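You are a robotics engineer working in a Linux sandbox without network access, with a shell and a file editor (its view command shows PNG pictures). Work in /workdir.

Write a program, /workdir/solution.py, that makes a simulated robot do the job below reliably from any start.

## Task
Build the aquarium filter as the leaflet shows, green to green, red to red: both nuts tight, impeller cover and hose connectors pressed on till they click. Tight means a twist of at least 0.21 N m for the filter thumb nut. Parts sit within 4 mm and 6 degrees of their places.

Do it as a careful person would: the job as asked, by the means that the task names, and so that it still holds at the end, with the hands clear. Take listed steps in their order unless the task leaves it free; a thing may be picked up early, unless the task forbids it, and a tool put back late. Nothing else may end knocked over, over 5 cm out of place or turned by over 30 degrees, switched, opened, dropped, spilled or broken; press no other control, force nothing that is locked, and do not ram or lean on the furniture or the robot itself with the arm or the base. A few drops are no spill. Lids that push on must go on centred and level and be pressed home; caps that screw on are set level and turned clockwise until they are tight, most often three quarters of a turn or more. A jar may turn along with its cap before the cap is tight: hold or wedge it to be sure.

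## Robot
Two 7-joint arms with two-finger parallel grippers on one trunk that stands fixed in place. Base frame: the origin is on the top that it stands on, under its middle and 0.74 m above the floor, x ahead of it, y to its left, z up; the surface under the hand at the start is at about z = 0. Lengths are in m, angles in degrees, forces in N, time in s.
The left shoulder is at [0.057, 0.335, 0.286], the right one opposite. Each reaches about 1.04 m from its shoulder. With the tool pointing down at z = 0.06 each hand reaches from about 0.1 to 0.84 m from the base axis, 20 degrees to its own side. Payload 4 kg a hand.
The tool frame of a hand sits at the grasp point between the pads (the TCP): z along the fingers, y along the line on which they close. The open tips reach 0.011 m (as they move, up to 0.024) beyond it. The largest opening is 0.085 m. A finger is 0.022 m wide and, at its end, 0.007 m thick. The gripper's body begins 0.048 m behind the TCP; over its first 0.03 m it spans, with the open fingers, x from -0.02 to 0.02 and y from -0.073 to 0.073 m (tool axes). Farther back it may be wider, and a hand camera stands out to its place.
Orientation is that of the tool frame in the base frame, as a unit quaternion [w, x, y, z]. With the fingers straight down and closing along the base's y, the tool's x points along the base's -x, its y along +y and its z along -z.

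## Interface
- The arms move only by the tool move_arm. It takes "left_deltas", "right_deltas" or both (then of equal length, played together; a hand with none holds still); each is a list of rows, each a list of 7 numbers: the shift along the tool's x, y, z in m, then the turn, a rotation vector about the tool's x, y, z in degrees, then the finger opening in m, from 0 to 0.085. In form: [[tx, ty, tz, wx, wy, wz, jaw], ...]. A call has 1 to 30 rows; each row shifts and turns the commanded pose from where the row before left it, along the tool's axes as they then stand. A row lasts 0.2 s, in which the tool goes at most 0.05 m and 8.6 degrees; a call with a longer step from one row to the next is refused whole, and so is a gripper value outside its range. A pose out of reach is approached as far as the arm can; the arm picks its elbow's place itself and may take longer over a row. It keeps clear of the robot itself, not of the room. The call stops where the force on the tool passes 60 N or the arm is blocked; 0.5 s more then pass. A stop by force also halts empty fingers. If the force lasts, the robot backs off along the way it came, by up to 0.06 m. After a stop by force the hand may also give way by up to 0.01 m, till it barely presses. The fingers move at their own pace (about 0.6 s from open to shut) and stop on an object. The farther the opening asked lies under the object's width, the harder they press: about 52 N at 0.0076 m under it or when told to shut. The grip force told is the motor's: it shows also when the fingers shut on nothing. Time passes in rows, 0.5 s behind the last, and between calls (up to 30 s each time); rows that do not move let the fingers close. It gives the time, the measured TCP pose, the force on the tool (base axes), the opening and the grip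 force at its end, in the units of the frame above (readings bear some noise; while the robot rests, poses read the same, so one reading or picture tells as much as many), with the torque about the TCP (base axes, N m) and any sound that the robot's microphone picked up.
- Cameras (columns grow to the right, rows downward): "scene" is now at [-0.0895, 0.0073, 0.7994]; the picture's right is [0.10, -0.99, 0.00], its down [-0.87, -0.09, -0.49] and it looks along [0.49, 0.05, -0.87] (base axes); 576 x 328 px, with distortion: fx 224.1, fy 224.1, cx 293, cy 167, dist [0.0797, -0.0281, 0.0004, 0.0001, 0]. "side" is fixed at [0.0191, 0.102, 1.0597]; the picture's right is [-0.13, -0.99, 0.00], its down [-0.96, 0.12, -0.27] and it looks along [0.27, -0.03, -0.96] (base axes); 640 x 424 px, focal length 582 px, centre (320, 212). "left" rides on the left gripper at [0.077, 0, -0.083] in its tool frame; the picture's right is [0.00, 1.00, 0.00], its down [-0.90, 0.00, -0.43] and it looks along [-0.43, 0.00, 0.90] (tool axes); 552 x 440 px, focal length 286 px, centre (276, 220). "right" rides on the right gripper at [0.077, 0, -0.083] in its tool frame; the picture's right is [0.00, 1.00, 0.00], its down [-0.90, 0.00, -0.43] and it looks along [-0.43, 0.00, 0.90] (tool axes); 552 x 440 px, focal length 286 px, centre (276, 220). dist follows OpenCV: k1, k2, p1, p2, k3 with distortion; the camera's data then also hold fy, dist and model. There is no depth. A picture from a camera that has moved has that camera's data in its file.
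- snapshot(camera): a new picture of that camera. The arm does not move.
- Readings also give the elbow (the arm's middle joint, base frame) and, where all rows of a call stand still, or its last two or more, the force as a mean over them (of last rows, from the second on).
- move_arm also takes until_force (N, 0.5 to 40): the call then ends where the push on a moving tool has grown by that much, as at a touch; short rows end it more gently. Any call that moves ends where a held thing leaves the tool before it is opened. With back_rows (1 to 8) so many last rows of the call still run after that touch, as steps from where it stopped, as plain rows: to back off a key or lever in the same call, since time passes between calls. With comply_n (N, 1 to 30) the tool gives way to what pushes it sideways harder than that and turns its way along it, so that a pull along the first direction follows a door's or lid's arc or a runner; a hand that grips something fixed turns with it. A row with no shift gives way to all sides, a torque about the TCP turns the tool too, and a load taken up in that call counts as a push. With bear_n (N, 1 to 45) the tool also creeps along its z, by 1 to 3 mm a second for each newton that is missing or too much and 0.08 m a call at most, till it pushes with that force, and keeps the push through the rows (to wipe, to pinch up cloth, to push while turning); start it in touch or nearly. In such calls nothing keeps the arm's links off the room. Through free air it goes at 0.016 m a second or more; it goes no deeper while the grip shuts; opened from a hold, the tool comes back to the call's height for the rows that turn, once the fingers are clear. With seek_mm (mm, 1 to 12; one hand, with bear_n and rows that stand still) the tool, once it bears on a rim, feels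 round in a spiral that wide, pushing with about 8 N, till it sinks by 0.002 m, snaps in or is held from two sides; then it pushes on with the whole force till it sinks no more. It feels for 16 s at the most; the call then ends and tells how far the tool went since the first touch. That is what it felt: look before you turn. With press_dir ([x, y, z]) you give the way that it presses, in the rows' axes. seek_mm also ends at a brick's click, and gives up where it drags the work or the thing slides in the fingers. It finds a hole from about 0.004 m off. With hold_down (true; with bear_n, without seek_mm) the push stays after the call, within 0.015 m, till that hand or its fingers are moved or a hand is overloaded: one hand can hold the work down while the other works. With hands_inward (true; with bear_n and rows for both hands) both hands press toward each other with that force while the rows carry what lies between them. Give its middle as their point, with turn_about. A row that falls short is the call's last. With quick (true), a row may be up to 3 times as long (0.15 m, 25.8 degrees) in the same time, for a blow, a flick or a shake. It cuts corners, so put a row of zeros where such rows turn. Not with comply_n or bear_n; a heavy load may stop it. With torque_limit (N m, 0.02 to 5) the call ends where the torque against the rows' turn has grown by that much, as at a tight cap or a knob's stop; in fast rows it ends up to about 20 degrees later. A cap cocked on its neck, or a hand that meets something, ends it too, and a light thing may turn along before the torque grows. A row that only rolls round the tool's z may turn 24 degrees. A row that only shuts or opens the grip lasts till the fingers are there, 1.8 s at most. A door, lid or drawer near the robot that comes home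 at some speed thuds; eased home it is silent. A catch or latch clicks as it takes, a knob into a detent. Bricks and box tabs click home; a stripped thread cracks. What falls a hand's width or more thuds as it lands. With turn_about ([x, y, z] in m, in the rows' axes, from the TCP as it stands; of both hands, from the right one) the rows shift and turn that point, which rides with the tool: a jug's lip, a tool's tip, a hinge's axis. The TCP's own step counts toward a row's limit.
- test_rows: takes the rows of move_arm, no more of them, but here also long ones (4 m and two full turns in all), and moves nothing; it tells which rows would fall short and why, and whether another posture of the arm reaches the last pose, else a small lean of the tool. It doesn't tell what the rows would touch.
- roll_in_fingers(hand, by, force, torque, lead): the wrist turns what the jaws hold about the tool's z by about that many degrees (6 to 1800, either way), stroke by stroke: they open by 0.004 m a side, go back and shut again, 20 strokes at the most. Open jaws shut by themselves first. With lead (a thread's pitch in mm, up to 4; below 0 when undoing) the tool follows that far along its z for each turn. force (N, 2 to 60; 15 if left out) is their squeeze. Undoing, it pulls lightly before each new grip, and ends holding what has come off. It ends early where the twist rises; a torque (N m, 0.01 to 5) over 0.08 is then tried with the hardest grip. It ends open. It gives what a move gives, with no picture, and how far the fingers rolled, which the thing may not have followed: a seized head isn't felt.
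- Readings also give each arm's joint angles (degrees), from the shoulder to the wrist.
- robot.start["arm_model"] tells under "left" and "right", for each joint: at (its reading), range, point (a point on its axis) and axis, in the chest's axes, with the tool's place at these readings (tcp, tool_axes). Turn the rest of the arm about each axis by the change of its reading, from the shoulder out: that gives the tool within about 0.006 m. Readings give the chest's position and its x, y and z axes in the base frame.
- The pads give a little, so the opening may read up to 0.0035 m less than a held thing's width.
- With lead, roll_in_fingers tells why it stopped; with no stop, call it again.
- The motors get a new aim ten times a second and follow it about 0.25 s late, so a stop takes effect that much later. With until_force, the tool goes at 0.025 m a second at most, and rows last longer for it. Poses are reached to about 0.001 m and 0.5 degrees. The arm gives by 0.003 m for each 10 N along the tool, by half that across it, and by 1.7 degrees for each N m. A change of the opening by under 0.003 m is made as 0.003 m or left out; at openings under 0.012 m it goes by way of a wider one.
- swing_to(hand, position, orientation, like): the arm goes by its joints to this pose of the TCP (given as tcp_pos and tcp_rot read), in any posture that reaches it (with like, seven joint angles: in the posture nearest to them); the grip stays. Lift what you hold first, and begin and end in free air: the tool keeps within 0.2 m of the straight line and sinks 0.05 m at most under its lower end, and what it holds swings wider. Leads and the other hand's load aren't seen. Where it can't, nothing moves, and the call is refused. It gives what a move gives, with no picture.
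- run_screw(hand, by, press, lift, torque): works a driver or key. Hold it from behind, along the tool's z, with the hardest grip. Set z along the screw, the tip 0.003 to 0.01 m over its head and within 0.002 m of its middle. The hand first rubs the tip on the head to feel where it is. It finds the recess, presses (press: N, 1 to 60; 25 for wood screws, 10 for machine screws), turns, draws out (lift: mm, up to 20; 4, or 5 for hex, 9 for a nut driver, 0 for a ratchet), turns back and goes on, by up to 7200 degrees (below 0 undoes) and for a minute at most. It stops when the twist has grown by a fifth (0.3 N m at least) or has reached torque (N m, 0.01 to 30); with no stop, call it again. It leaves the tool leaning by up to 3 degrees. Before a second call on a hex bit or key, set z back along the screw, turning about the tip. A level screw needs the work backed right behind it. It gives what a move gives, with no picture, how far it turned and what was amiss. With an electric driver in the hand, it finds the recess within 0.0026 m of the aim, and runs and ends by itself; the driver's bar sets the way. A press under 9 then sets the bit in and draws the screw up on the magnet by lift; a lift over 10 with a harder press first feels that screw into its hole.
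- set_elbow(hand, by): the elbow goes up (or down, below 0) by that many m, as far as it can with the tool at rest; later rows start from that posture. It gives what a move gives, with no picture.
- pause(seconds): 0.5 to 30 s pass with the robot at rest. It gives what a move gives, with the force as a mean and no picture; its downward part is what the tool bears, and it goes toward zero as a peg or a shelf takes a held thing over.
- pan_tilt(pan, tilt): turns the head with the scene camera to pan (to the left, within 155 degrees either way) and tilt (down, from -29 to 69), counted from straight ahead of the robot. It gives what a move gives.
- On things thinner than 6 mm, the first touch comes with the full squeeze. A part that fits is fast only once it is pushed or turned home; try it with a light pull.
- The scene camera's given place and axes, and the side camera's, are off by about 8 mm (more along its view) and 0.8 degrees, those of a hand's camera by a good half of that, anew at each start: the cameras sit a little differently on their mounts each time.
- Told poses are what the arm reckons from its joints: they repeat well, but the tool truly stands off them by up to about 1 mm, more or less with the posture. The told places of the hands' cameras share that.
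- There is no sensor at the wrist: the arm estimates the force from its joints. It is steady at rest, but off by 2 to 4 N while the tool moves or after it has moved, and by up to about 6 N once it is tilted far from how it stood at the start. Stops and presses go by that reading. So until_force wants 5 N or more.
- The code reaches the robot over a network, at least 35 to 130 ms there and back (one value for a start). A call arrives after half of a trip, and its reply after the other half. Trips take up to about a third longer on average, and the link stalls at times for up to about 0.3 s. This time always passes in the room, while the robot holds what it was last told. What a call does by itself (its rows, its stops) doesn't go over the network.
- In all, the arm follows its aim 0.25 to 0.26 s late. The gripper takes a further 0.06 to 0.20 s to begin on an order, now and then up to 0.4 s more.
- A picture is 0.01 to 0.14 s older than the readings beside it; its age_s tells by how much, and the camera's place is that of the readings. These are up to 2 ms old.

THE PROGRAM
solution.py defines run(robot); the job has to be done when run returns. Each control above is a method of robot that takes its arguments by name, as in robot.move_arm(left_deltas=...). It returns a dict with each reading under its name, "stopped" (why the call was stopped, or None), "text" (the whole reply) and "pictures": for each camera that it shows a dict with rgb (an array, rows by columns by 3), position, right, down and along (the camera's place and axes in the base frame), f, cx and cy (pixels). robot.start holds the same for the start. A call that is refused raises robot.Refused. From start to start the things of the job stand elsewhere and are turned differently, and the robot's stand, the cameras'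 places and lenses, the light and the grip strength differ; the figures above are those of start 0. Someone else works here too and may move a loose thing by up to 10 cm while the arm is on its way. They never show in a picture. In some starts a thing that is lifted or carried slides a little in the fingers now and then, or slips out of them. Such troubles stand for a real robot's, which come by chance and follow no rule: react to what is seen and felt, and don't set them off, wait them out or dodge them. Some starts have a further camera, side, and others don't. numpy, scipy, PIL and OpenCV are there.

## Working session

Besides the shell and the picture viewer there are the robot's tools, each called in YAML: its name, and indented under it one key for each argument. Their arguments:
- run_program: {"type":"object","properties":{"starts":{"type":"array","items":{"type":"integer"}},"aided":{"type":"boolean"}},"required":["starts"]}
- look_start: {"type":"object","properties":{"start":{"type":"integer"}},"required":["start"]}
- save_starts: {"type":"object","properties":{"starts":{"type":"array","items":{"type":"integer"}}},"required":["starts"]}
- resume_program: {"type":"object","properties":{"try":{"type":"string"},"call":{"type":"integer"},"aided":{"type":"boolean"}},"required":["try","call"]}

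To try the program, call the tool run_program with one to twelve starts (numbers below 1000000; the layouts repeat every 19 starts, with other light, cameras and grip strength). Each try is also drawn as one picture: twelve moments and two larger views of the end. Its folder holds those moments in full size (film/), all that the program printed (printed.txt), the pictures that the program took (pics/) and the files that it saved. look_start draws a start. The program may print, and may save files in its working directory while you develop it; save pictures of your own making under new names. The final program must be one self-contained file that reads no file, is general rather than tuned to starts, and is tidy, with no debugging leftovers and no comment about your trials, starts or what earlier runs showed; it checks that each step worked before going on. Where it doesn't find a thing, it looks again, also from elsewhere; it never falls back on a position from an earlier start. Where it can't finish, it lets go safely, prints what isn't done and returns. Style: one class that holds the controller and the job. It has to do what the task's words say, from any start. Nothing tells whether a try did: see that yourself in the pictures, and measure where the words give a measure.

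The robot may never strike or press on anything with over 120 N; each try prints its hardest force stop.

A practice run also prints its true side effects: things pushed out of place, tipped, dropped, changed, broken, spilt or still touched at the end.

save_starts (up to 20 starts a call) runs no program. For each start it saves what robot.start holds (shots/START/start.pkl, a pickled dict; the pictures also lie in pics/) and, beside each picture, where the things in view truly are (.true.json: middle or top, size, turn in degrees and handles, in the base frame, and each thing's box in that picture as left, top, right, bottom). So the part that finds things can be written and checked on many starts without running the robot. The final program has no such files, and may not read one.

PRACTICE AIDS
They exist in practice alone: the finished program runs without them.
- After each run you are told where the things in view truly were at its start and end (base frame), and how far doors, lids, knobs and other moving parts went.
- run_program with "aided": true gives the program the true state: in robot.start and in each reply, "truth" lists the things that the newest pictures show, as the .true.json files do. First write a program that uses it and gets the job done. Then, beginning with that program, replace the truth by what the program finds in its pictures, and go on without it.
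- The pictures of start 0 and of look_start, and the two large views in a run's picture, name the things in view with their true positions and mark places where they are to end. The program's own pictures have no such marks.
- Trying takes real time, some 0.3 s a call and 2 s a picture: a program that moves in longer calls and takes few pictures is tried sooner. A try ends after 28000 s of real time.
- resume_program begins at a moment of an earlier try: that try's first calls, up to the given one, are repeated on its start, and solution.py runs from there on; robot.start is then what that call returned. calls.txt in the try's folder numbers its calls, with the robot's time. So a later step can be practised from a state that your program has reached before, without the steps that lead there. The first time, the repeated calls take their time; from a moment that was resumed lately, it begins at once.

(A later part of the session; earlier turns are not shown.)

```bash
cd /workdir && cat src/i_job.py
```

```text
    # ------------------------------------------------------------ choosing grips and places

    def picks(self, part, frame, grips_to_try):
        """For each hand and grip, the easiest way to take a part that lies at this pose."""
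        ways, level = [], turn(Z, heading(frame[2])) if part.sort.round and abs(frame[2, 2]) < 0.9 else LEVEL
        for hand, grip in itertools.product(HANDS, grips_to_try):
            frames = [frame @ twin for twin in part.sort.twins]
            tools = [frame @ grip.frame] if grip.rough else [twin @ level @ grip.frame for twin in frames]
            tools = [raised(tool, max(0, MM - lowest(gripper(grip.width), tool))) for tool in tools]
            for gap, squeezed in ((min(OPEN, grip.width + 0.018), 0), (min(OPEN, grip.width + 0.008), 4)):
                cost, k = self.easiest(hand, tools, gap, part)
                if k is not None:
                    cost += squeezed + grip.lean / 15 * grip.fits + 0.5 * (hand != self.hand)
                    ways.append(Record(cost=cost, part=part, hand=hand, grip=grip, gap=gap, twin=part.sort.twins[k],
                                       hold=inverse(tools[k]) @ frames[k], score=0, sure=not grip.rough, entered=False, setbacks=0))
                    break
        return sorted(ways, key=lambda way: way.cost)

    def placing(self, way, frames):
        """Cost and number of the pose at which a held part is easiest to let go."""
        tools = [frame @ inverse(way.hold) for frame in frames]
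        return self.easiest(way.hand, tools, min(OPEN, way.grip.width + 0.007), way.part)

    def seating(self, way, seat):
        """Cost of putting a part in with this hold, and its seat turned the easiest way."""
        seats = [seat @ twin for twin in way.part.sort.upright]
        cost, k = self.placing(way, [self.filter.frame @ raised(turned, 0.002) for turned in seats])
        return (cost, seats[k]) if way.grip.fits and k is not None else (np.inf, None)

    def direct_way(self, part, frame, seat):
        """The easiest way to take a part so that it can go straight into the filter, if there is one."""
        ways = self.picks(part, frame, [grip for grip in part.sort.grips if grip.fits])
        costs = [way.cost + self.seating(way, seat)[0] for way in ways]
        return ways[np.argmin(costs)] if np.isfinite(costs).any() else None

    def free_spots(self, part):
        """Places on the table with room round them, the roomiest and nearest first."""
        balls = np.r_[self.things(part), self.mast(), self.pedestals()]
        room = (cdist(self.spots, balls[::3, :2]) - balls[::3, 3]).min(1) - min(part.sort.size, 0.045)
        worth = np.minimum(room, 0.08) - 0.1 * np.linalg.norm(self.spots - part.frame[:2, 3], axis=1)
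        chosen = []
        for k in np.argsort(-worth):
            if room[k] > 0.01 and all(np.linalg.norm(self.spots[k] - spot) > 0.05 for spot in chosen + self.shunned):
                chosen.append(self.spots[k])
        return chosen[:25]

    def roomy(self, part, frames):
        """Those of the poses at which a part keeps clear of everything else."""
        rooms = clearance(part.sort.form, frames, np.r_[self.things(part), self.mast(), self.pedestals()])
        return [frame for frame, room in zip(frames, rooms) if room > 0.008]

    def stopover(self, ways, seat):
        """One of the ways, and a pose on the table from which the part can go in, or else can be stood up."""
        part, ways = ways[0].part, [way for way in ways if way.cost < ways[0].cost + 7]
        righting = [grip for grip in part.sort.grips if points_down(grip.frame)]

        def laid(way, rest):
            level = turn(Z, 90 - heading(way.hold[1])) if part.sort.round else LEVEL
            tools = [rest @ twin @ level @ inverse(way.hold) for twin in part.sort.twins]
            return [tool @ way.hold for tool in tools if points_down(tool) and lowest(gripper(way.gap, True), tool) > 0][:1]

        def leads_on(frame):
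            if frame[2, 2] > 0.9:
                return self.direct_way(part, frame, seat)
            return any(way.cost < 4 and laid(way, LEVEL) for way in self.picks(part, frame, righting))

        spots = self.free_spots(part)
        for rest in part.sort.rests[:1 if part.frame[2, 2] > 0.9 else None]:
            lies = [(way, lie) for way in ways for lie in laid(way, rest)][:4]
            for spot, (way, lie) in itertools.product(spots, lies):
                frames = self.roomy(part, [pose(*spot) @ turn(Z, yaw) @ lie for yaw in ALL_ROUND])
                for _ in range(1 if rest[2, 2] > 0.9 else 6):
                    cost, k = self.placing(way, [raised(frame, 0.003) for frame in frames])
                    if cost > 5:
                        break
                    if leads_on(frames[k]):
                        return way, frames[k]
                    del frames[k]
        raise RuntimeError(f'there is no place to set the {part.name} down')

    # ------------------------------------------------------------ taking and leaving

    def grasp(self, way):
        part, grip = way.part, way.grip
        part.frame = part.frame @ way.twin

        def goal(height):
            return raised(part.frame @ inverse(way.hold), height)

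        self.jaw[way.hand] = way.gap
        self.travel(way.hand, goal(0))
        for height, shift in ((0.07, 0.003), (0.025, 0.0012)):
            self.move(goal(height))
            self.track(part, self.look(), shift)
        self.move(goal(0.022))
        met = self.feel(goal(0), 0.004, 8)
        part.lost = met and gap_between(self.tool(), goal(0))[0] > 0.003
        self.expect(not part.lost, f'the fingers met something over the {part.name}')
        self.set_jaw(grip.width - grip.squeeze)
        self.load, way.taken = way, self.aim
        self.expect(self.grasps(), f'the fingers missed the {part.name}')

    def pick(self, way):
        self.grasp(way)
        way.entered = self.feel(raised(self.aim, 0.03), 0.005, 7 if way.part.sort.round else 15)
        self.expect(not way.entered, f'the {way.part.name} is stuck')
        if way.sure:
            self.check_load(self.look())

    def let_go(self):
        """Opens the fingers just clear of the part and draws them up off it."""
        load, self.load = self.load, None
        load.part.frame = self.tool() @ load.hold
        self.set_jaw(max(self.felt('finger_gap'), load.grip.width) + 0.007)
        self.move(raised(self.aim, 0.03), 0.01)
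        self.jaw[self.hand] = OPEN
        self.move(raised(self.aim, 0.03))

    def set_down(self, frame):
        """Puts the held part on the table; where its hold is in doubt, the hand feels its way down."""
        load = self.load
        self.shunned.append(frame[:2, 3])
        self.travel(load.hand, frame @ inverse(load.hold))
        if load.sure:
            self.move(raised(frame, 0.04) @ inverse(load.hold))
            self.check_load(self.look())
            self.move(raised(frame, 0.005) @ inverse(load.hold), 0.01)
        depth = 0.009 if load.sure else lowest(gripper(self.felt('finger_gap')), self.aim) - 0.002
        self.feel(raised(self.aim, -depth), MM if load.sure else 0.002, 6)
        self.let_go()
        load.part.frame, load.part.lost = frame, not load.sure
        self.find(load.part)

    def unload(self):
        """Sets the held part down on a free place, as it lay when it was taken."""
        part, held = self.load.part, self.load.taken @ self.load.hold
        lie = pose(*-carry(held, part.sort.middle)[:2], -carry(held, part.sort.skin)[:, 2].min()) @ held
        for spot in self.free_spots(part):
            frames = self.roomy(part, [pose(*spot) @ turn(Z, yaw) @ lie for yaw in ALL_ROUND])
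            k = self.placing(self.load, [raised(frame, 0.01) for frame in frames])[1]
            if k is not None:
                return self.set_down(frames[k])
        raise RuntimeError(f'there is no place to set the {part.name} down')

    # ------------------------------------------------------------ putting in

    def over(self, seat, height):
        """Tool pose that holds the part at a height over its seat."""
        return self.filter.frame @ raised(seat, height) @ inverse(self.load.hold)

    def height_over(self, seat):
        return (inverse(self.filter.frame @ seat) @ self.tool() @ self.load.hold)[2, 3]

    def line_up(self, seat):
        """Brings the part close over its seat, going by pictures that show both."""
        entry = self.load.part.sort.entry
        self.travel(self.load.hand, self.over(seat, 0))
        for height in (0.035, 0.009, 0.009, 0.009, 0.009):
            self.move(self.over(seat, entry + height))
            view = self.look()
            self.check_load(view)
            self.track(self.filter, view, 0.002 if height > 0.01 else 0.001)
            shift, turned = gap_between(self.aim, self.over(seat, entry + height))
            if height < 0.01 and shift < 0.0015 and turned < 1.2:
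                return self.move(self.over(seat, entry + 0.005))
        raise RuntimeError(f'the {self.load.part.name} does not keep still')

    def lower(self, seat, height, pace, force):
        """Lowers the part to a height over its seat, or till it meets something; tells whether it did."""
        way = self.height_over(seat) - height
        return way > 0 and self.feel(raised(self.aim, -way), pace, force)

    def wriggle(self):
        """Feels for the way on where the part has caught on an edge.

        A tall part would swivel in the fingers if dragged, so it is set down anew to either side; a soft one is taken out.
        """
        part, caught = self.load.part, self.aim
        self.expect(part.sort.form is not FOAM, f'the {part.name} catches')
        if part.sort.entry < 0.06:
            self.bear(8, seek_mm=2.5)
            self.glide(raised(self.aim, -0.004), MM, until_force=5)
            return
        for shift in 0.0015 * np.array([-X, X, Y, -Y, -2 * X, 2 * X]) @ self.filter.frame[:3, :3].T:
            self.move(raised(pose(*shift) @ caught, 0.004))
            if not self.feel(raised(self.aim, -0.01), MM, 5):
                return
        raise RuntimeError(f'the {part.name} catches')

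    def enter(self, seat):
        """Gets the part past the mouth of its seat."""
        part, self.load.entered = self.load.part, True
        self.lower(seat, part.sort.entry - 0.007, MM, 6)
        if self.height_over(seat) > part.sort.entry - 0.004:
            self.wriggle()
        self.expect(self.height_over(seat) < part.sort.entry - 0.004, f'the {part.name} catches on the rim')
        part.rolled = 0

    def slide_in(self, seat):
        """Lowers a loose part to its seat. The impeller drops the last bit, as the fingers would meet its well."""
        part = self.load.part
        for _ in range(3):
            if self.lower(seat, 0.005, 0.003, 9) and self.height_over(seat) > 0.008:
                self.wriggle()
        self.lower(seat, 0.002 if part.name == 'impeller' else -0.002, 0.0008, 6)
        self.expect(self.height_over(seat) < 0.3 * part.sort.entry, f'the {part.name} sticks')

    def press_home(self, seat):
        """Presses harder and harder, holding the part straight over its seat, till it clicks or is all the way down."""
        part = self.load.part
        self.lower(seat, -0.002, MM, 6)
        axis = self.over(seat, 0)[:2, 3]
        centre = axis + np.clip(self.tool()[:2, 3] - axis, -MM, MM)
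        for force in (10, 15, 20, 25, 30, 35, 40, 45, 45):
            if not part.fast:
                self.bear(force, np.clip(centre - self.tool()[:2, 3], -MM, MM))
        part.fast |= self.height_over(seat) < 0.0015
        self.ease()
        self.expect(part.fast, f'the {part.name} does not click')

    def roll(self, by, torque):
        stopped = self.call('roll_in_fingers', hand=self.hand, by=by, force=15, torque=torque, lead=math.copysign(PITCH, by))
        self.aims[self.hand], self.jaw[self.hand] = self.tool(), self.felt('finger_gap')
        self.load.part.rolled += math.copysign(self.reading['fingers rolled'], by)
        return stopped

    def screw_tight(self, seat):
        """Centres the fingers on the stud and turns the nut till it is tight. One that binds early is undone."""
        nut, grip = self.load.part, self.load.grip
        self.set_jaw(grip.width + 0.008)
        centred = self.filter.frame @ raised(seat, max(0, self.height_over(seat))) @ grip.frame
        self.move(centred)
        self.load.hold = inverse(grip.frame)
        for _ in range(5):
            stopped = self.roll(1800, TIGHT)
            if stopped:
                break
        twisted = 'torque' in str(stopped)
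        nut.fast = twisted and nut.rolled > THREAD
        if not nut.fast:
            while twisted and nut.rolled > -180 and not self.roll(-900, 2 * TIGHT):
                pass
            self.set_jaw(grip.width - grip.squeeze)
            raise RuntimeError('the nut does not run down')

    def standing_in(self, part, seat):
        """How far a part's middle is from its place in the filter, and the seat turned as the part now stands."""
        sits = inverse(self.filter.frame) @ part.frame
        off = carry(sits, part.sort.middle) - carry(seat, part.sort.middle)
        return off, pose(*seat[:3, 3]) @ turn(Z, heading(sits[:3, 0]))

    def started(self, part, seat):
        """Whether a part that was let go already stands in the mouth of its seat."""
        off = self.standing_in(part, seat)[0]
        return math.hypot(*off[:2]) < 0.005 and off[2] < part.sort.entry - 0.004 and abs(part.frame[2, 2]) > 0.98

    def confirm(self, part, seat, leeway):
        """Looks whether a loose part sits in its place, by the leeway too high at most."""
        view = self.look()
        self.track(self.filter, view, 0.002)
        found = in_seat(part.sort, self.filter.frame @ seat, self.sight(view, part))
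        part.lost = found is None
        self.expect(found, f'the {part.name} is not in its place')
        part.frame = found.frame
        off = self.standing_in(part, seat)[0]
        self.expect(math.hypot(*off[:2]) < 0.0035 and off[2] < leeway and angle(part.frame[:3, 2], Z) < 5,
                    f'the {part.name} is not home')

    # ------------------------------------------------------------ the job

    def cramp(self, frame):
        """How awkward it is to get a hand straight down to the seats of the round parts, with the case at this pose."""
        costs = []
        for name, x, z in LEAFLET:
            sort = KINDS[name]
            if sort.round:
                goals = [frame @ pose(x * MM, 0, z * MM) @ twin @ sort.grips[0].frame for twin in sort.upright]
                costs.append(min(self.easiest(hand, goals, OPEN / 2, self.filter)[0] for hand in HANDS))
        return max(costs)

    def slide_case(self, rank):
        """Slides the case a little way, once and while it is empty, to a pose that ranks lower; tells whether it did."""
        if self.slid or sum(part.name == 'grid' for part in self.parts) < 2:
            return False
        frames = [pose(*turn(Z, way)[:2, 0] * shift) @ self.filter.frame @ turn(Z, yaw)
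                  for way in ALL_ROUND for shift in (0.015, 0.04) for yaw in (0, -12, 12)]
        frames = [frame for frame in self.roomy(self.filter, frames) if rank(frame) < rank(self.filter.frame) - 0.005]
        ways = self.picks(self.filter, self.filter.frame, self.filter.sort.grips)
        for frame, way in itertools.product(sorted(frames, key=rank)[:8], ways):
            if self.placing(way, [frame])[0] < 6 and self.cramp(frame) < 6:
                self.grasp(way)
                self.move(at_height(frame @ inverse(way.hold), self.aim[2, 3]), 0.002)
                self.slid = True
                self.let_go()
                self.track(self.filter, self.look(), 0.003)
                return True
        return False

    def turn_head(self, part):
        """Turns the mast's plate off a part close by, if nothing stands in its sweep; tells whether it did."""
        (pan, tilt), place = self.reading['head pan, tilt'], part.frame[:2, 3]
        goal = float(np.clip(heading(place) - math.copysign(90, place[1]), -80, 80))
        if np.linalg.norm(place) > 0.16 or abs(goal - pan) < 10:
            return False
        sweep = np.concatenate([mast(turned) for turned in np.linspace(pan, goal, 10)])
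        sweep, things = sweep[abs(sweep[:, 2] - 0.1) < MM], self.things()
        if (cdist(things[:, :3], sweep[:, :3]) - sweep[:, 3]).min() < 0:
            return False
        self.call('pan_tilt', pan=goal, tilt=min(tilt, 60))
        return True

    def any_way(self, part, limit):
        """The easiest way to take a part just to move it, if there is one that costs less than the limit."""
        ways = self.picks(part, part.frame, part.sort.grips)
        if not ways or ways[0].cost > AWKWARD:
            ways += self.picks(part, part.frame, rough_grips(part))
        return min((way for way in ways if way.cost < limit), key=lambda way: way.cost, default=None)

    def move_aside(self, part, limit=np.inf):
        """Puts a part on another, free place; tells whether a hand could take it."""
        way = self.any_way(part, limit)
        if way:
            self.shunned.append(part.frame[:2, 3])
            self.pick(way)
            self.unload()
        return bool(way)

    def blockers(self, part):
        """The fewest of a part's nearest neighbours that have to go before a hand can take it with ease."""
        parts = self.parts
        near = sorted((other for other in self.standing(part) if other.name not in ('case', 'stand', 'grid')),
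                      key=lambda other: apart(other, part))[:3]
        for group in [*([other] for other in near), near]:
            self.parts = [other for other in parts if all(other is not gone for gone in group)]
            way, self.parts = self.any_way(part, AWKWARD), parts
            if way:
                return group
        return []

    def make_way(self, part):
        """Frees a part that its grips hardly get at: from the mast's plate, by a rough grip, or from what stands by it."""
        def nearness(frame):
            return -min(0.09, apart(Record(sort=self.filter.sort, frame=frame), part))

        freed = (self.turn_head(part) or self.move_aside(part, AWKWARD) or any(map(self.move_aside, self.blockers(part)))
                 or self.slide_case(nearness) or self.move_aside(part))
        part.vague |= not freed
        self.expect(freed, f'no hand can take the {part.name}')

    def shut_in(self, part):
        """Whether no hand could take a part once the filter is closed."""
        closed = with_part(self.filter.sort, KINDS['lid'], pose(z=RIM))
        parts, self.parts = self.parts, [Record(sort=closed, frame=self.filter.frame, lost=False)]
        takeable = any(way.cost < AWKWARD for grip in part.sort.grips for way in self.picks(part, part.frame, [grip]))
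        self.parts = parts
        return not takeable

    def make_room(self):
        """Brings all seats of the case within the hands' reach, and the last parts away from close by it."""
        self.find(self.filter)
        if self.cramp(self.filter.frame) > 6:
            self.slide_case(self.cramp)
        for part in [part for part in self.parts if part.name in ('nut', 'red connector', 'green connector')]:
            for _ in range(4):
                if self.load:
                    self.unload()
                self.find(part)
                if not self.shut_in(part):
                    break
                self.make_way(part)

    def fetch(self, part, seat):
        """Gets the part into a hand so that it can go in, by way of the table if need be; gives its turned seat."""
        for _ in range(7):
            self.find(self.filter)
            if self.load:
                turned = self.seating(self.load, seat)[1]
                if turned is not None:
                    return turned
                self.set_down(self.stopover([self.load], seat)[1])
            self.find(part)
            way = self.direct_way(part, part.frame, seat)
            if way and (way.cost < 2 * AWKWARD or part.name == 'grid'):
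                self.pick(way)
                continue
            ways = self.picks(part, part.frame, part.sort.grips)
            if ways and ways[0].cost < 2 * AWKWARD:
                way, frame = self.stopover(ways, seat)
                self.pick(way)
                self.set_down(frame)
            else:
                self.make_way(part)
        raise RuntimeError(f'the {part.name} cannot be taken so that it goes in')

    def bring(self, part, seat):
        """Has the part held in the mouth of its seat; gives the seat, turned to suit the hold."""
        if self.load and self.load.part is not part:
            self.unload()
        self.find(self.filter)
        if not self.load:
            self.find(part)
            way = self.started(part, seat) and self.direct_way(part, part.frame, seat)
            if way:
                self.grasp(way)
                way.entered = True
                self.track(self.filter, self.look(), 0.002)
                return self.standing_in(part, seat)[1]
        seat = self.fetch(part, seat)
        self.line_up(seat)
        self.enter(seat)
        return seat

    def install(self, part, seat):
        """Puts a part in and checks it: by its click, by its twist, or by touch and sight."""
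        if not part.fast:
            seat = self.bring(part, seat)
            finish = self.press_home if part.name in SNAP_ON else self.screw_tight if part.name == 'nut' else self.slide_in
            finish(seat)
            bottomed = self.height_over(seat) < 0.003 and self.felt('finger_force') > 10
            self.let_go()
            if not part.fast:
                self.confirm(part, seat, 0.007 if bottomed else 0.0035)
        off, turned = self.standing_in(part, seat)
        self.parts = [other for other in self.parts if other is not part]
        self.tried, self.barred, self.shunned = [], [], []
        self.filter.sort = with_part(self.filter.sort, part.sort, seat if part.fast else pose(*off[:2]) @ turned)

    def get_clear(self):
        """After a setback, sorts out what is still in the hand and backs off. What is held fast is let go."""
        self.call('pause', seconds=1.0)
        self.aims[self.hand] = self.tool()
        self.ease()
        load = self.held
        if load and not load.part.fast and not self.grasps():
            load.part.frame, load.part.lost, self.load = self.tool() @ load.hold, True, None
        elif load and load.entered:
            load.entered = False
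            if load.part.fast or self.glide(raised(self.aim, load.part.sort.entry + 0.01), 0.002, until_force=6):
                self.let_go()
        if not self.held:
            self.glide(at_height(self.aim, max(self.aim[2, 3], TRAVEL_HEIGHT)), 0.015)
            self.set_jaw(OPEN)

    def recover(self):
        """Gets clear, puts down a part whose hold is in doubt or keeps failing, and looks what has changed."""
        self.get_clear()
        if self.load:
            self.load.setbacks, self.load.score = self.load.setbacks + 1, 0
            if self.load.setbacks > 2 or not self.load.sure:
                self.unload()
        elif self.cameras.keys() == set(HANDS):
            self.look_round(self.aim[:3, 3])
        for part in self.missing():
            self.find(part)

    def persist(self, step, *arguments, tries=TRIES):
        """Tries a step till it has worked; tells whether it did."""
        for _ in range(tries):
            try:
                if self.setback:
                    self.recover()
                step(*arguments)
            except (RuntimeError, self.robot.Refused) as trouble:
                self.setback = trouble
            else:
                self.setback = None
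                return True
        return False

    def get_ready(self):
        for self.hand in HANDS:
            self.glide(at_height(self.aim, SURVEY_HEIGHT))
        self.survey()

    def build(self):
        todo = list(LEAFLET)
        if self.persist(self.get_ready):
            self.persist(self.make_room, tries=4)
            for name, x, z in LEAFLET:
                part = min((part for part in self.parts if part.name == name), key=lambda part: part.lost)
                if not self.persist(self.install, part, pose(x * MM, 0, z * MM)):
                    break
                todo.pop(0)
        if todo:
            print(f'Stopped: {self.setback}. Not fitted: {", ".join(name for name, _, _ in todo)}.')
        self.finish()

    def finish(self):
        """Sets down what is still held and takes the hand away."""
        try:
            if self.load:
                self.get_clear()
            if self.load:
                self.unload()
            self.glide(raised(self.aim, 0.08))
        except (RuntimeError, self.robot.Refused) as trouble:
            print(f'The hand could not be cleared: {trouble}.')
```

```bash
cd /workdir && cat src/g_builder.py src/h_seeing.py
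```

```text
# ---------------------------------------------------------------- the robot and its job

class FilterBuilder:
    """Drives the two arms and builds the filter. A setback raises RuntimeError, and the step is tried again."""

    def __init__(self, robot):
        self.robot, self.reading = robot, robot.start
        self.chains = {hand: arm_chain(robot.start['arm_model'][hand], robot.start['chest position']) for hand in HANDS}
        self.aims = {hand: self.tool(hand) for hand in HANDS}
        self.jaw = {hand: OPEN for hand in HANDS}
        self.cameras = {}
        self.hand, self.load = 'right', None
        self.parts = [Record(name=name, sort=sort, frame=None, lost=True, vague=False, fast=False, rolled=0)
                      for name, sort in KINDS.items() for _ in range(2 if name in ('grid', 'nut') else 1)]
        self.filter, self.slid, self.setback = self.parts[0], False, None
        self.clutter = np.zeros((0, 4))
        self.spots = np.zeros((0, 2))
        self.arms = {hand: np.r_[self.pedestals(), self.parked_arm(OTHER[hand])] for hand in HANDS}
        self.tried, self.barred, self.shunned, self.searches = [], [], [], 0

    # ------------------------------------------------------------ controller

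    @staticmethod
    def expect(condition, trouble):
        if not condition:
            raise RuntimeError(trouble)

    def call(self, control, **arguments):
        self.reading = getattr(self.robot, control)(**arguments)
        if self.load and self.load.part.name in SNAP_ON:
            self.load.part.fast |= any(word in str(self.reading.get('heard')) for word in ('snap', 'click'))
        return self.reading['stopped']

    def tool(self, hand=None):
        hand = hand or self.hand
        w, x, y, z = self.reading[hand + '_tcp_rot']
        return pose(*self.reading[hand + '_tcp_pos'], Rotation.from_quat([x, y, z, w]).as_matrix())

    def joints(self, hand):
        return np.array(self.reading[hand + '_joint angles'])

    def felt(self, name):
        return self.reading[f'{self.hand}_{name}']

    @property
    def aim(self):
        """The commanded pose of the working hand, which the rows of its next call start from."""
        return self.aims[self.hand]

    @property
    def held(self):
        """The load, if it is in the working hand."""
        return self.load if self.load and self.load.hand == self.hand else None

    def follow(self, goal):
        shift, turned = gap_between(goal, self.tool())
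        self.aims[self.hand] = goal if shift < 0.0025 and turned < 1.2 else self.tool()

    def glide(self, goal, pace=0.035, via=(), **options):
        """Moves the tool straight to the goal, by the pace (m) a row at most; tells why it stopped short, if it did."""
        start, rows = self.aim, []
        for here, there in itertools.pairwise([start, *via, goal]):
            shift, turned = gap_between(here, there)
            rows += rows_between(here, there, max(1, math.ceil(max(shift / pace, turned / 7.5) - 1e-6)), self.jaw[self.hand])
        for first in range(0, len(rows), 30):
            stopped = self.call('move_arm', **{self.hand + '_deltas': rows[first:first + 30]}, **options)
            if 'left the tool' in str(stopped) and self.grasps() and not via:
                self.aims[self.hand] = self.tool()
                return self.glide(goal, pace, **options)
            if stopped:
                twist, got = twist_of(inverse(start) @ goal), (inverse(start) @ self.tool())[:3, 3]
                goal = start @ nudge(twist * (got @ twist[:3]) / (twist[:3] @ twist[:3] + 1e-12))
                break
        self.follow(goal)
        return stopped

    def can_pass(self, poses):
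        """Whether the arm can lead the tool through the poses from where it is."""
        rows = [rows_between(here, there, 1, self.jaw[self.hand])[0] for here, there in itertools.pairwise([self.aim, *poses])]
        return 'short' not in self.robot.test_rows(**{self.hand + '_deltas': rows})['text']

    def arrive(self, goal):
        """Checks that the hand got to the goal. Where it falls short, it does not go again."""
        if gap_between(goal, self.tool())[0] > 0.004:
            self.barred += self.tried[-1:]
            raise RuntimeError('the hand fell short')

    def move(self, goal, pace=0.035):
        """Moves all the way, and downward with care. After a press the arm's aim lies under the tool, hence the second go."""
        guard = {'until_force': 12} if goal[2, 3] < self.aim[2, 3] - 0.005 else {}
        for _ in range(2):
            stopped = self.glide(goal, pace, **guard)
            self.expect(not stopped, stopped)
            if gap_between(goal, self.tool())[0] < 0.004:
                break
        self.arrive(goal)

    def feel(self, goal, pace, force):
        """Moves till the push has grown by the force; tells whether it met something."""
        stopped = self.glide(goal, pace, until_force=force)
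        self.expect('left the tool' not in str(stopped), stopped)
        if not stopped:
            self.arrive(goal)
        return bool(stopped)

    def bear(self, force, shift=(0, 0), **options):
        """Pushes down with a force for a while, after a level shift. The push aims inward, as the arm bows outward under it."""
        jaw, way = self.jaw[self.hand], turn(Z, heading(self.aim[:3, 3] - self.chains[self.hand].points[0])) @ turn(Y, BOWING)
        rows = rows_between(self.aim, pose(*shift) @ self.aim, 1, jaw) + rows_between(LEVEL, LEVEL, 4, jaw)
        self.call('move_arm', **{self.hand + '_deltas': rows}, bear_n=force, press_dir=(-way[:3, 2] @ self.aim[:3, :3]).tolist(),
                  **options)
        self.aims[self.hand] = self.tool()

    def ease(self):
        """Takes back a push that the arm still keeps up."""
        for _ in range(3):
            if self.felt('wrist_force')[2] > 5:
                self.glide(raised(self.aim, self.felt('wrist_force')[2] * GIVE))

    def set_jaw(self, gap):
        self.jaw[self.hand] = float(np.clip(gap, 0, OPEN))
        self.glide(self.aim)

    def grasps(self):
        return self.felt('finger_force') > 1.5 and self.felt('finger_gap') > 0.002

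    def swing(self, joints, splits):
        """Swings to a posture, halving a refused way so many times at most; tells whether the arm got there."""
        goal = forward(self.chains[self.hand], joints)[0]
        x, y, z, w = Rotation.from_matrix(goal[:3, :3]).as_quat().tolist()
        try:
            stopped = self.call('swing_to', hand=self.hand, position=goal[:3, 3].tolist(), orientation=[w, x, y, z],
                                like=joints.tolist())
        except self.robot.Refused:
            halfway = (self.joints(self.hand) + joints) / 2
            return splits > 0 and self.swing(halfway, splits - 1) and self.swing(joints, splits - 1)
        self.follow(goal)
        self.expect(not stopped, stopped)
        return True

    # ------------------------------------------------------------ keeping clear

    def mast(self):
        return mast(self.reading['head pan, tilt'][0])

    def pedestals(self):
        return np.concatenate([beads([chain.points[0] * (1, 1, 0), chain.points[1]], ARM_RADIUS) for chain in self.chains.values()])

    def parked_arm(self, hand):
        joints, room = postures(self.chains[hand], [PARKING[hand]])
        tool, places = forward(self.chains[hand], joints[0, room[0].argmax()])
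        return np.r_[beads([*places[1::2], tool[:3, 3]], ARM_RADIUS), [[*places[1], SHOULDER_RADIUS]]]

    def body(self, hand):
        """Balls that fill the robot's frame and the other arm where it is parked."""
        return np.r_[self.mast(), self.arms[hand]]

    def standing(self, but=None):
        """The parts whose places are known, save the one in the hand."""
        return [part for part in self.parts if not part.lost and part is not but and not (self.load and part is self.load.part)]

    def things(self, but=None):
        """Balls that stand for all that is on the table; the filter counts even while it is out of sight."""
        parts = self.standing(but)
        if self.filter.lost and self.filter.frame is not None:
            parts.append(self.filter)
        return np.concatenate([self.clutter, *map(balls_on, parts)])

    def stances(self, hand, goals, rise):
        """For each goal and posture, the joint angles so far over it and how awkward it is to go down from there."""
        joints, room = postures(self.chains[hand], [raised(goal, height) for goal in goals for height in (0, rise)])
        links = forward(self.chains[hand], joints)[1][..., 3:6:2, :]
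        forearm = np.linspace(links[..., 0, :], links[..., 1, :], 5)
        body = self.body(hand)
        body = body[np.linalg.norm(body[:, :2] - self.chains[hand].points[0, :2], axis=1) > 0.02]
        spare = (cdist(forearm.reshape(-1, 3), body[:, :3]) - body[:, 3]).min(1).reshape(forearm.shape[:-1]).min(0)
        cost = (np.where(room > 3, np.maximum(25 - room, 0) / 10, np.inf) + np.abs(ELBOW_SWINGS) / 60
                + np.abs(joints[..., [0, 2, 6]]).sum(-1) / 400 + np.maximum(0.11 - spare, 0) * 60)
        return joints[1::2], cost.reshape(len(goals), 2, -1).max(1)

    def easiest(self, hand, goals, gap, but=None, rise=0.17):
        """Cost and number of the tool pose that is easiest to go down to with this opening."""
        numbers = [k for k, goal in enumerate(goals) if points_down(goal) and not repeats(self.barred, hand, goal)]
        best = (np.inf, None)
        if numbers:
            costs = self.stances(hand, [goals[k] for k in numbers], rise)[1].min(1)
            costs += [4 * repeats(self.tried, hand, goals[k]) ** 2 for k in numbers]
            whole, balls = gripper(gap, True), np.r_[self.things(but), self.body(hand)]
            for cost, k in sorted(zip(costs, numbers)):
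                if cost + 1 < best[0] and lowest(whole, goals[k]) > 0:
                    room = clearance(whole, [raised(goals[k], share * rise) for share in (0, 0.12, 0.3, 0.6, 1)], balls).min()
                    if room > 0.0007:
                        best = min(best, (cost + 0.02 / min(room, 0.02), k))
        return best

    def travel(self, hand, goal):
        """Gets the other arm out of the way and brings the hand straight over the goal."""
        self.park(OTHER[hand])
        self.hand = hand
        self.tried.append((hand, goal))
        self.cross(goal)

    def park(self, hand):
        if gap_between(self.tool(hand), PARKING[hand])[0] > 0.02:
            self.hand = hand
            self.cross(PARKING[hand])

    def swept(self):
        """The shapes that move with the working hand, each with its pose on the tool."""
        load = [(self.load.part.sort.form, self.load.hold)] if self.held else []
        return [(gripper(self.jaw[self.hand], True), LEVEL), *load]

    def keeps_off_robot(self, path):
        """Whether hand and load keep clear of the robot on a way, or at least as clear as at its ends."""
        rooms = (clearance(form, path @ hold, self.body(self.hand)) for form, hold in self.swept())
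        return all(room.min() > min(0.02, room[0], room[-1]) - MM for room in rooms)

    def passes(self, joints):
        """Whether a swing to a posture keeps hand and load off the table, all that stands on it, and the robot."""
        path, balls = forward(self.chains[self.hand], np.linspace(self.joints(self.hand), joints, 30))[0], self.things()
        return all(min(lowest(form, frame) for frame in path @ hold) > 0.07
                   and clearance(form, path @ hold, balls[balls[:, 2] > 0.04]).min() > 0.03
                   for form, hold in self.swept()) and self.keeps_off_robot(path)

    def vault(self, goal, splits=0):
        """Rises and swings over the goal, in the easiest posture that a clear way leads to; tells whether one did."""
        for height in TRAVEL_HEIGHT + np.arange(5) * 0.04:
            if self.aim[2, 3] < height - 0.002:
                stopped = self.glide(at_height(self.aim, height))
                self.expect(not stopped, stopped)
            (ends,), (cost,) = self.stances(self.hand, [goal], max(0, height - goal[2, 3]))
            cost = cost + np.abs(ends - self.joints(self.hand)).sum(1) / 600
            for k in np.argsort(cost)[:min(4, np.isfinite(cost).sum())]:
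                if self.passes(ends[k]) and self.swing(ends[k], splits):
                    return True
        return False

    def routes(self, goal):
        """Ways to a pose straight over the goal that follow the heights of what stands below, the lowest and shortest first.

        Loose parts get a wide berth, as someone may have moved them since they were seen.
        """
        loose = [balls_on(part) for part in self.standing(self.filter) if part.sort.grips]
        tops = np.maximum(relief(self.things(), 0.028), relief(np.concatenate([np.zeros((0, 4)), *loose]), 0.1))
        tops += 0.02 if self.held and self.held.sure else 0.08
        points = np.concatenate([carry(hold, np.r_[form.corners, skin(form, 0.015)]) for form, hold in self.swept()])
        least = (heading(goal[:3, 1]) - heading(self.aim[:3, 1]) + 180) % 360 - 180
        yaws, routes = [yaw for yaw in (least - 360, least, least + 360) if abs(yaw) < 330], []
        for yaw, bulge in itertools.product(yaws, (0, 0.08, -0.08, 0.2, -0.2, 0.35, -0.35)):
            flat = arc(self.aim, goal, bulge, yaw)
            if min(frame[0, 3] for frame in flat) < min(0.15, self.aim[0, 3], goal[0, 3]) - 0.02:
                continue
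            swept = np.array([carry(frame, points) for frame in flat])
            heights = ndimage.maximum_filter1d((tops[map_cells(swept)] - swept[..., 2]).max(1), 3)
            heights[-1] = max(heights[-1], goal[2, 3])
            for floor in (0, TRAVEL_HEIGHT):
                route = np.array([raised(frame, max(height, floor)) for frame, height in zip(flat, heights)])
                places = np.array([self.aim, *route, goal])[:, :3, 3]
                steps = np.linalg.norm(np.diff(places, axis=0), axis=1)
                routes.append((steps @ (0.05 + (places[1:, 2] + places[:-1, 2]) / 2) + abs(yaw) / 1e4, route))
        return [route for _, route in sorted(routes, key=lambda pair: pair[0])]

    def convey(self, goal):
        """Glides over the goal by the best route that keeps off the robot and that the arm can go; tells whether one did."""
        for route in self.routes(goal):
            if self.keeps_off_robot(route) and self.can_pass([*route, goal]):
                stopped = self.glide(route[-1], 0.025, list(route[:-1]))
                self.expect(not stopped, stopped)
                return gap_between(route[-1], self.tool())[0] < 0.01
        return False

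    def reaches(self, goal):
        """Takes the hand over the goal if one move can. A load is kept low."""
        first, second = (self.convey, self.vault) if self.held else (self.vault, self.convey)
        return first(goal) or second(goal) or self.vault(goal, 2)

    def cross(self, goal):
        """Brings the hand straight over the goal, by way of the open room ahead of where it starts and ends if need be."""
        def ahead(frame):
            return pose(0.35 - frame[0, 3]) @ at_height(frame, max(frame[2, 3], TRAVEL_HEIGHT))

        arrived = (self.reaches(goal) or self.convey(ahead(self.aim)) and self.reaches(goal)
                   or self.reaches(ahead(goal)) and self.reaches(goal))
        self.expect(arrived, f'the {self.hand} hand finds no way')

    # ------------------------------------------------------------ seeing

    def snap(self):
        """A picture from the working hand's camera at rest."""
        self.call('pause', seconds=0.5)
        picture = self.robot.snapshot(camera=self.hand)['pictures'][self.hand]
        axes = Rotation.from_matrix(np.transpose([picture['right'], picture['down'], picture['along']])).as_matrix()
        arms = [beads(forward(self.chains[hand], self.joints(hand))[1][1:6], 0.05) for hand in HANDS]
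        return Record(hand=self.hand, image=picture['rgb'].astype(np.float32), told=pose(*picture['position'], axes),
                      focal=picture['f'], centre=np.array([picture['cx'], picture['cy']]) - 0.5, tool=self.tool(),
                      gap=self.felt('finger_gap'), body=np.concatenate([self.mast(), self.pedestals(), *arms]))

    def calibrate(self, views):
        """Finds how a camera sits on its hand from the open fingers, which stand still in all its pictures."""
        told = np.mean([(inverse(view.tool) @ view.told)[:3, 3] for view in views], 0)
        blend = Record(image=np.mean([view.image for view in views], 0), frame=MOUNT, focal=views[0].focal,
                       centre=views[0].centre, hiders=[])
        freedom = MOUNT_DOUBT @ adjoint(MOUNT).T
        rough = [fit(PADS, pose(*MOUNT[:3, 2] * along), [blend], freedom, 40) for along in np.arange(-0.021, 0.022, 0.007)]
        pads = max((fit(PADS, found.frame, [blend], 0.4 * freedom, 8) for found in rough), key=lambda found: found.score)
        return Record(told=pose(*told, MOUNT[:3, :3]), true=inverse(pads.frame) @ MOUNT, score=pads.score,
                      balance=table_balance([view.image for view in views]))

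    def develop(self, view):
        """Gives a picture its true pose and its colours."""
        camera = self.cameras[view.hand]
        view.tool = view.told @ inverse(camera.told)
        view.frame = view.tool @ camera.true
        view.colours = colours_in(view.image * camera.balance)
        view.hiders = [(gripper(view.gap), view.tool)]
        if self.load and self.load.hand == view.hand:
            self.load.part.frame = view.tool @ self.load.hold
        return view

    def look(self):
        return self.develop(self.snap())

    def sight(self, view, part):
        """The view with all other parts as things that may hide this one."""
        others = [(other.sort.form, other.frame) for other in self.parts if other is not part and not other.lost]
        return [Record(**{**vars(view), 'hiders': view.hiders + others})]

    def overview(self, view):
        """Prepares a view for a search by taking the robot and its load out of it."""
        if self.load and self.load.hand == view.hand:
            view.hiders.append((self.load.part.sort.form, view.tool @ self.load.hold))
        for form, frame in view.hiders:
            view.colours[grown(silhouette(view, form, frame), 3)] = 0
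        blank_out(view, view.body)
        return view

    def tour(self, hand, goals, enough=None):
        """Pictures from those of the tool poses that the hand can get to."""
        views = []
        for goal in goals:
            if len(views) != enough and self.easiest(hand, [goal], OPEN, rise=max(0, TRAVEL_HEIGHT - goal[2, 3]))[0] < 10:
                try:
                    self.travel(hand, goal)
                    if goal[2, 3] < TRAVEL_HEIGHT and not self.held:
                        self.move(goal)
                except RuntimeError:
                    continue
                views.append(self.snap())
        return views

    def survey(self):
        """Looks over the whole table with both hands, from other places each time."""
        aside = turn(Z, 137 * self.searches)[:2, 0] * 0.06 * (self.searches > 0)
        views, self.searches = [], self.searches + 1
        for hand, side in (('right', -1), ('left', 1)):
            taken = self.tour(hand, [pose(*aside + (x, side * y), SURVEY_HEIGHT) @ turn(Z, side * yaw) @ DOWN for x, y, yaw in SURVEY])
            self.expect(len(taken) > 3, f'the {hand} hand cannot look round')
            if hand not in self.cameras:
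                self.cameras[hand] = self.calibrate(taken)
            views += [self.overview(self.develop(view)) for view in taken]
        self.take_stock(views, self.clutter[:0])
        if not self.missing():
            self.clutter = leftovers(views)
        if not len(self.spots):
            feet = [chain.points[0] for chain in self.chains.values()] + [part.frame[:3, 3] for part in self.standing()]
            self.spots = table_spots(views, feet)

    def missing(self):
        """The parts of the filter that were seen and have gone from there."""
        return [part for part in self.parts if part.lost and part.frame is not None and part.sort.grips]

    def take_stock(self, views, clutter):
        """Checks the parts that the views show well, and hunts off the clutter for those that are missing."""
        for part in self.standing():
            if views_on(part.sort, part.frame, views)[1] > 0.8:
                sights = [self.sight(view, part)[0] for view in views]
                found = match(part.sort, part.frame, sights, play(part.sort, part.frame, 0.002, 0.001), 6)
                part.frame, part.lost = at_height(found.frame, part.frame[2, 3]), not found.there
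        for part in self.standing():
            wipe(views, part.sort, part.frame)
        for part in self.parts:
            if part.lost:
                places = [] if part.frame is None else [part.frame]
                if part.name == 'grid':
                    places += [other.frame @ slot for other in self.standing() if other.name == 'stand' for slot in STAND_SLOTS]
                found = hunt(part.sort, views, places, relief(clutter, CELL))
                if found:
                    part.frame, part.lost, part.vague = found.frame, False, part.frame is not None
                    wipe(views, part.sort, part.frame)

    def look_round(self, place, heights=(0.32,)):
        """Takes stock from all sides of a place, from as low as the hand can get."""
        self.searches += 1
        goals = [pose(*place[:2], height) @ turn(Z, yaw + 30 * self.searches) @ pose(0.07 - 0.35 * height + aside) @ DOWN
                 for aside in (0, -0.1, 0.1) for height in heights for yaw in (0, 180, 90, 270)]
        views = []
        for hand in (self.hand, OTHER[self.hand]):
            views += [self.overview(self.develop(view)) for view in self.tour(hand, goals, 4 - len(views))]
        if views:
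            self.take_stock(views, self.clutter)

    def inspect(self, part):
        """Makes sure from close by how a small part lies that has turned up again."""
        if part.vague and part.sort.round and not part.lost:
            part.lost = True
            self.look_round(part.frame[:3, 3], part.frame[2, 3] + np.array([0.12, 0.21]))
        part.vague = False

    def find(self, part):
        """Looks for a lost part where it last was, and then over the whole table."""
        self.inspect(part)
        if part.lost and part.frame is not None:
            self.look_round(part.frame[:3, 3])
            self.inspect(part)
        if part.lost:
            self.survey()
            self.inspect(part)
        self.expect(not part.lost, f'the {part.name} is not to be found')

    def track(self, part, view, shift):
        """Refines the pose of a part that should stand where it was last seen."""
        sights = self.sight(view, part)
        found = near_by(part.sort, part.frame, sights, shift)
        part.lost = not found.there
        self.expect(found.there, f'the {part.name} is not where it was')
        part.frame = at_height(found.frame, part.frame[2, 3])
        if part.name in ('nut', 'cover'):
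            other = near_by(part.sort, part.frame @ overturned(part.sort.middle), sights, shift)
            if other.worth > found.worth + 0.08:
                part.frame = other.frame
                raise RuntimeError(f'the {part.name} lies the other way round')

    def check_load(self, view):
        """Finds how the part sits in the fingers, where it may have slid or swivelled."""
        load, sights = self.load, self.sight(view, self.load.part)
        self.expect(self.grasps(), f'the {load.part.name} is out of the fingers')
        found = in_fingers(load, sights, [0], [0])
        if found.score < max(0.55, load.score - 0.08):
            found = in_fingers(load, sights, (-0.006, 0, 0.006, 0.012), range(-32, 33, 8))
        load.sure = found.score > 0.36
        self.expect(load.sure, f'the {load.part.name} is askew in the fingers')
        load.part.frame, load.hold, load.score = found.frame, inverse(view.tool) @ found.frame, found.score
```

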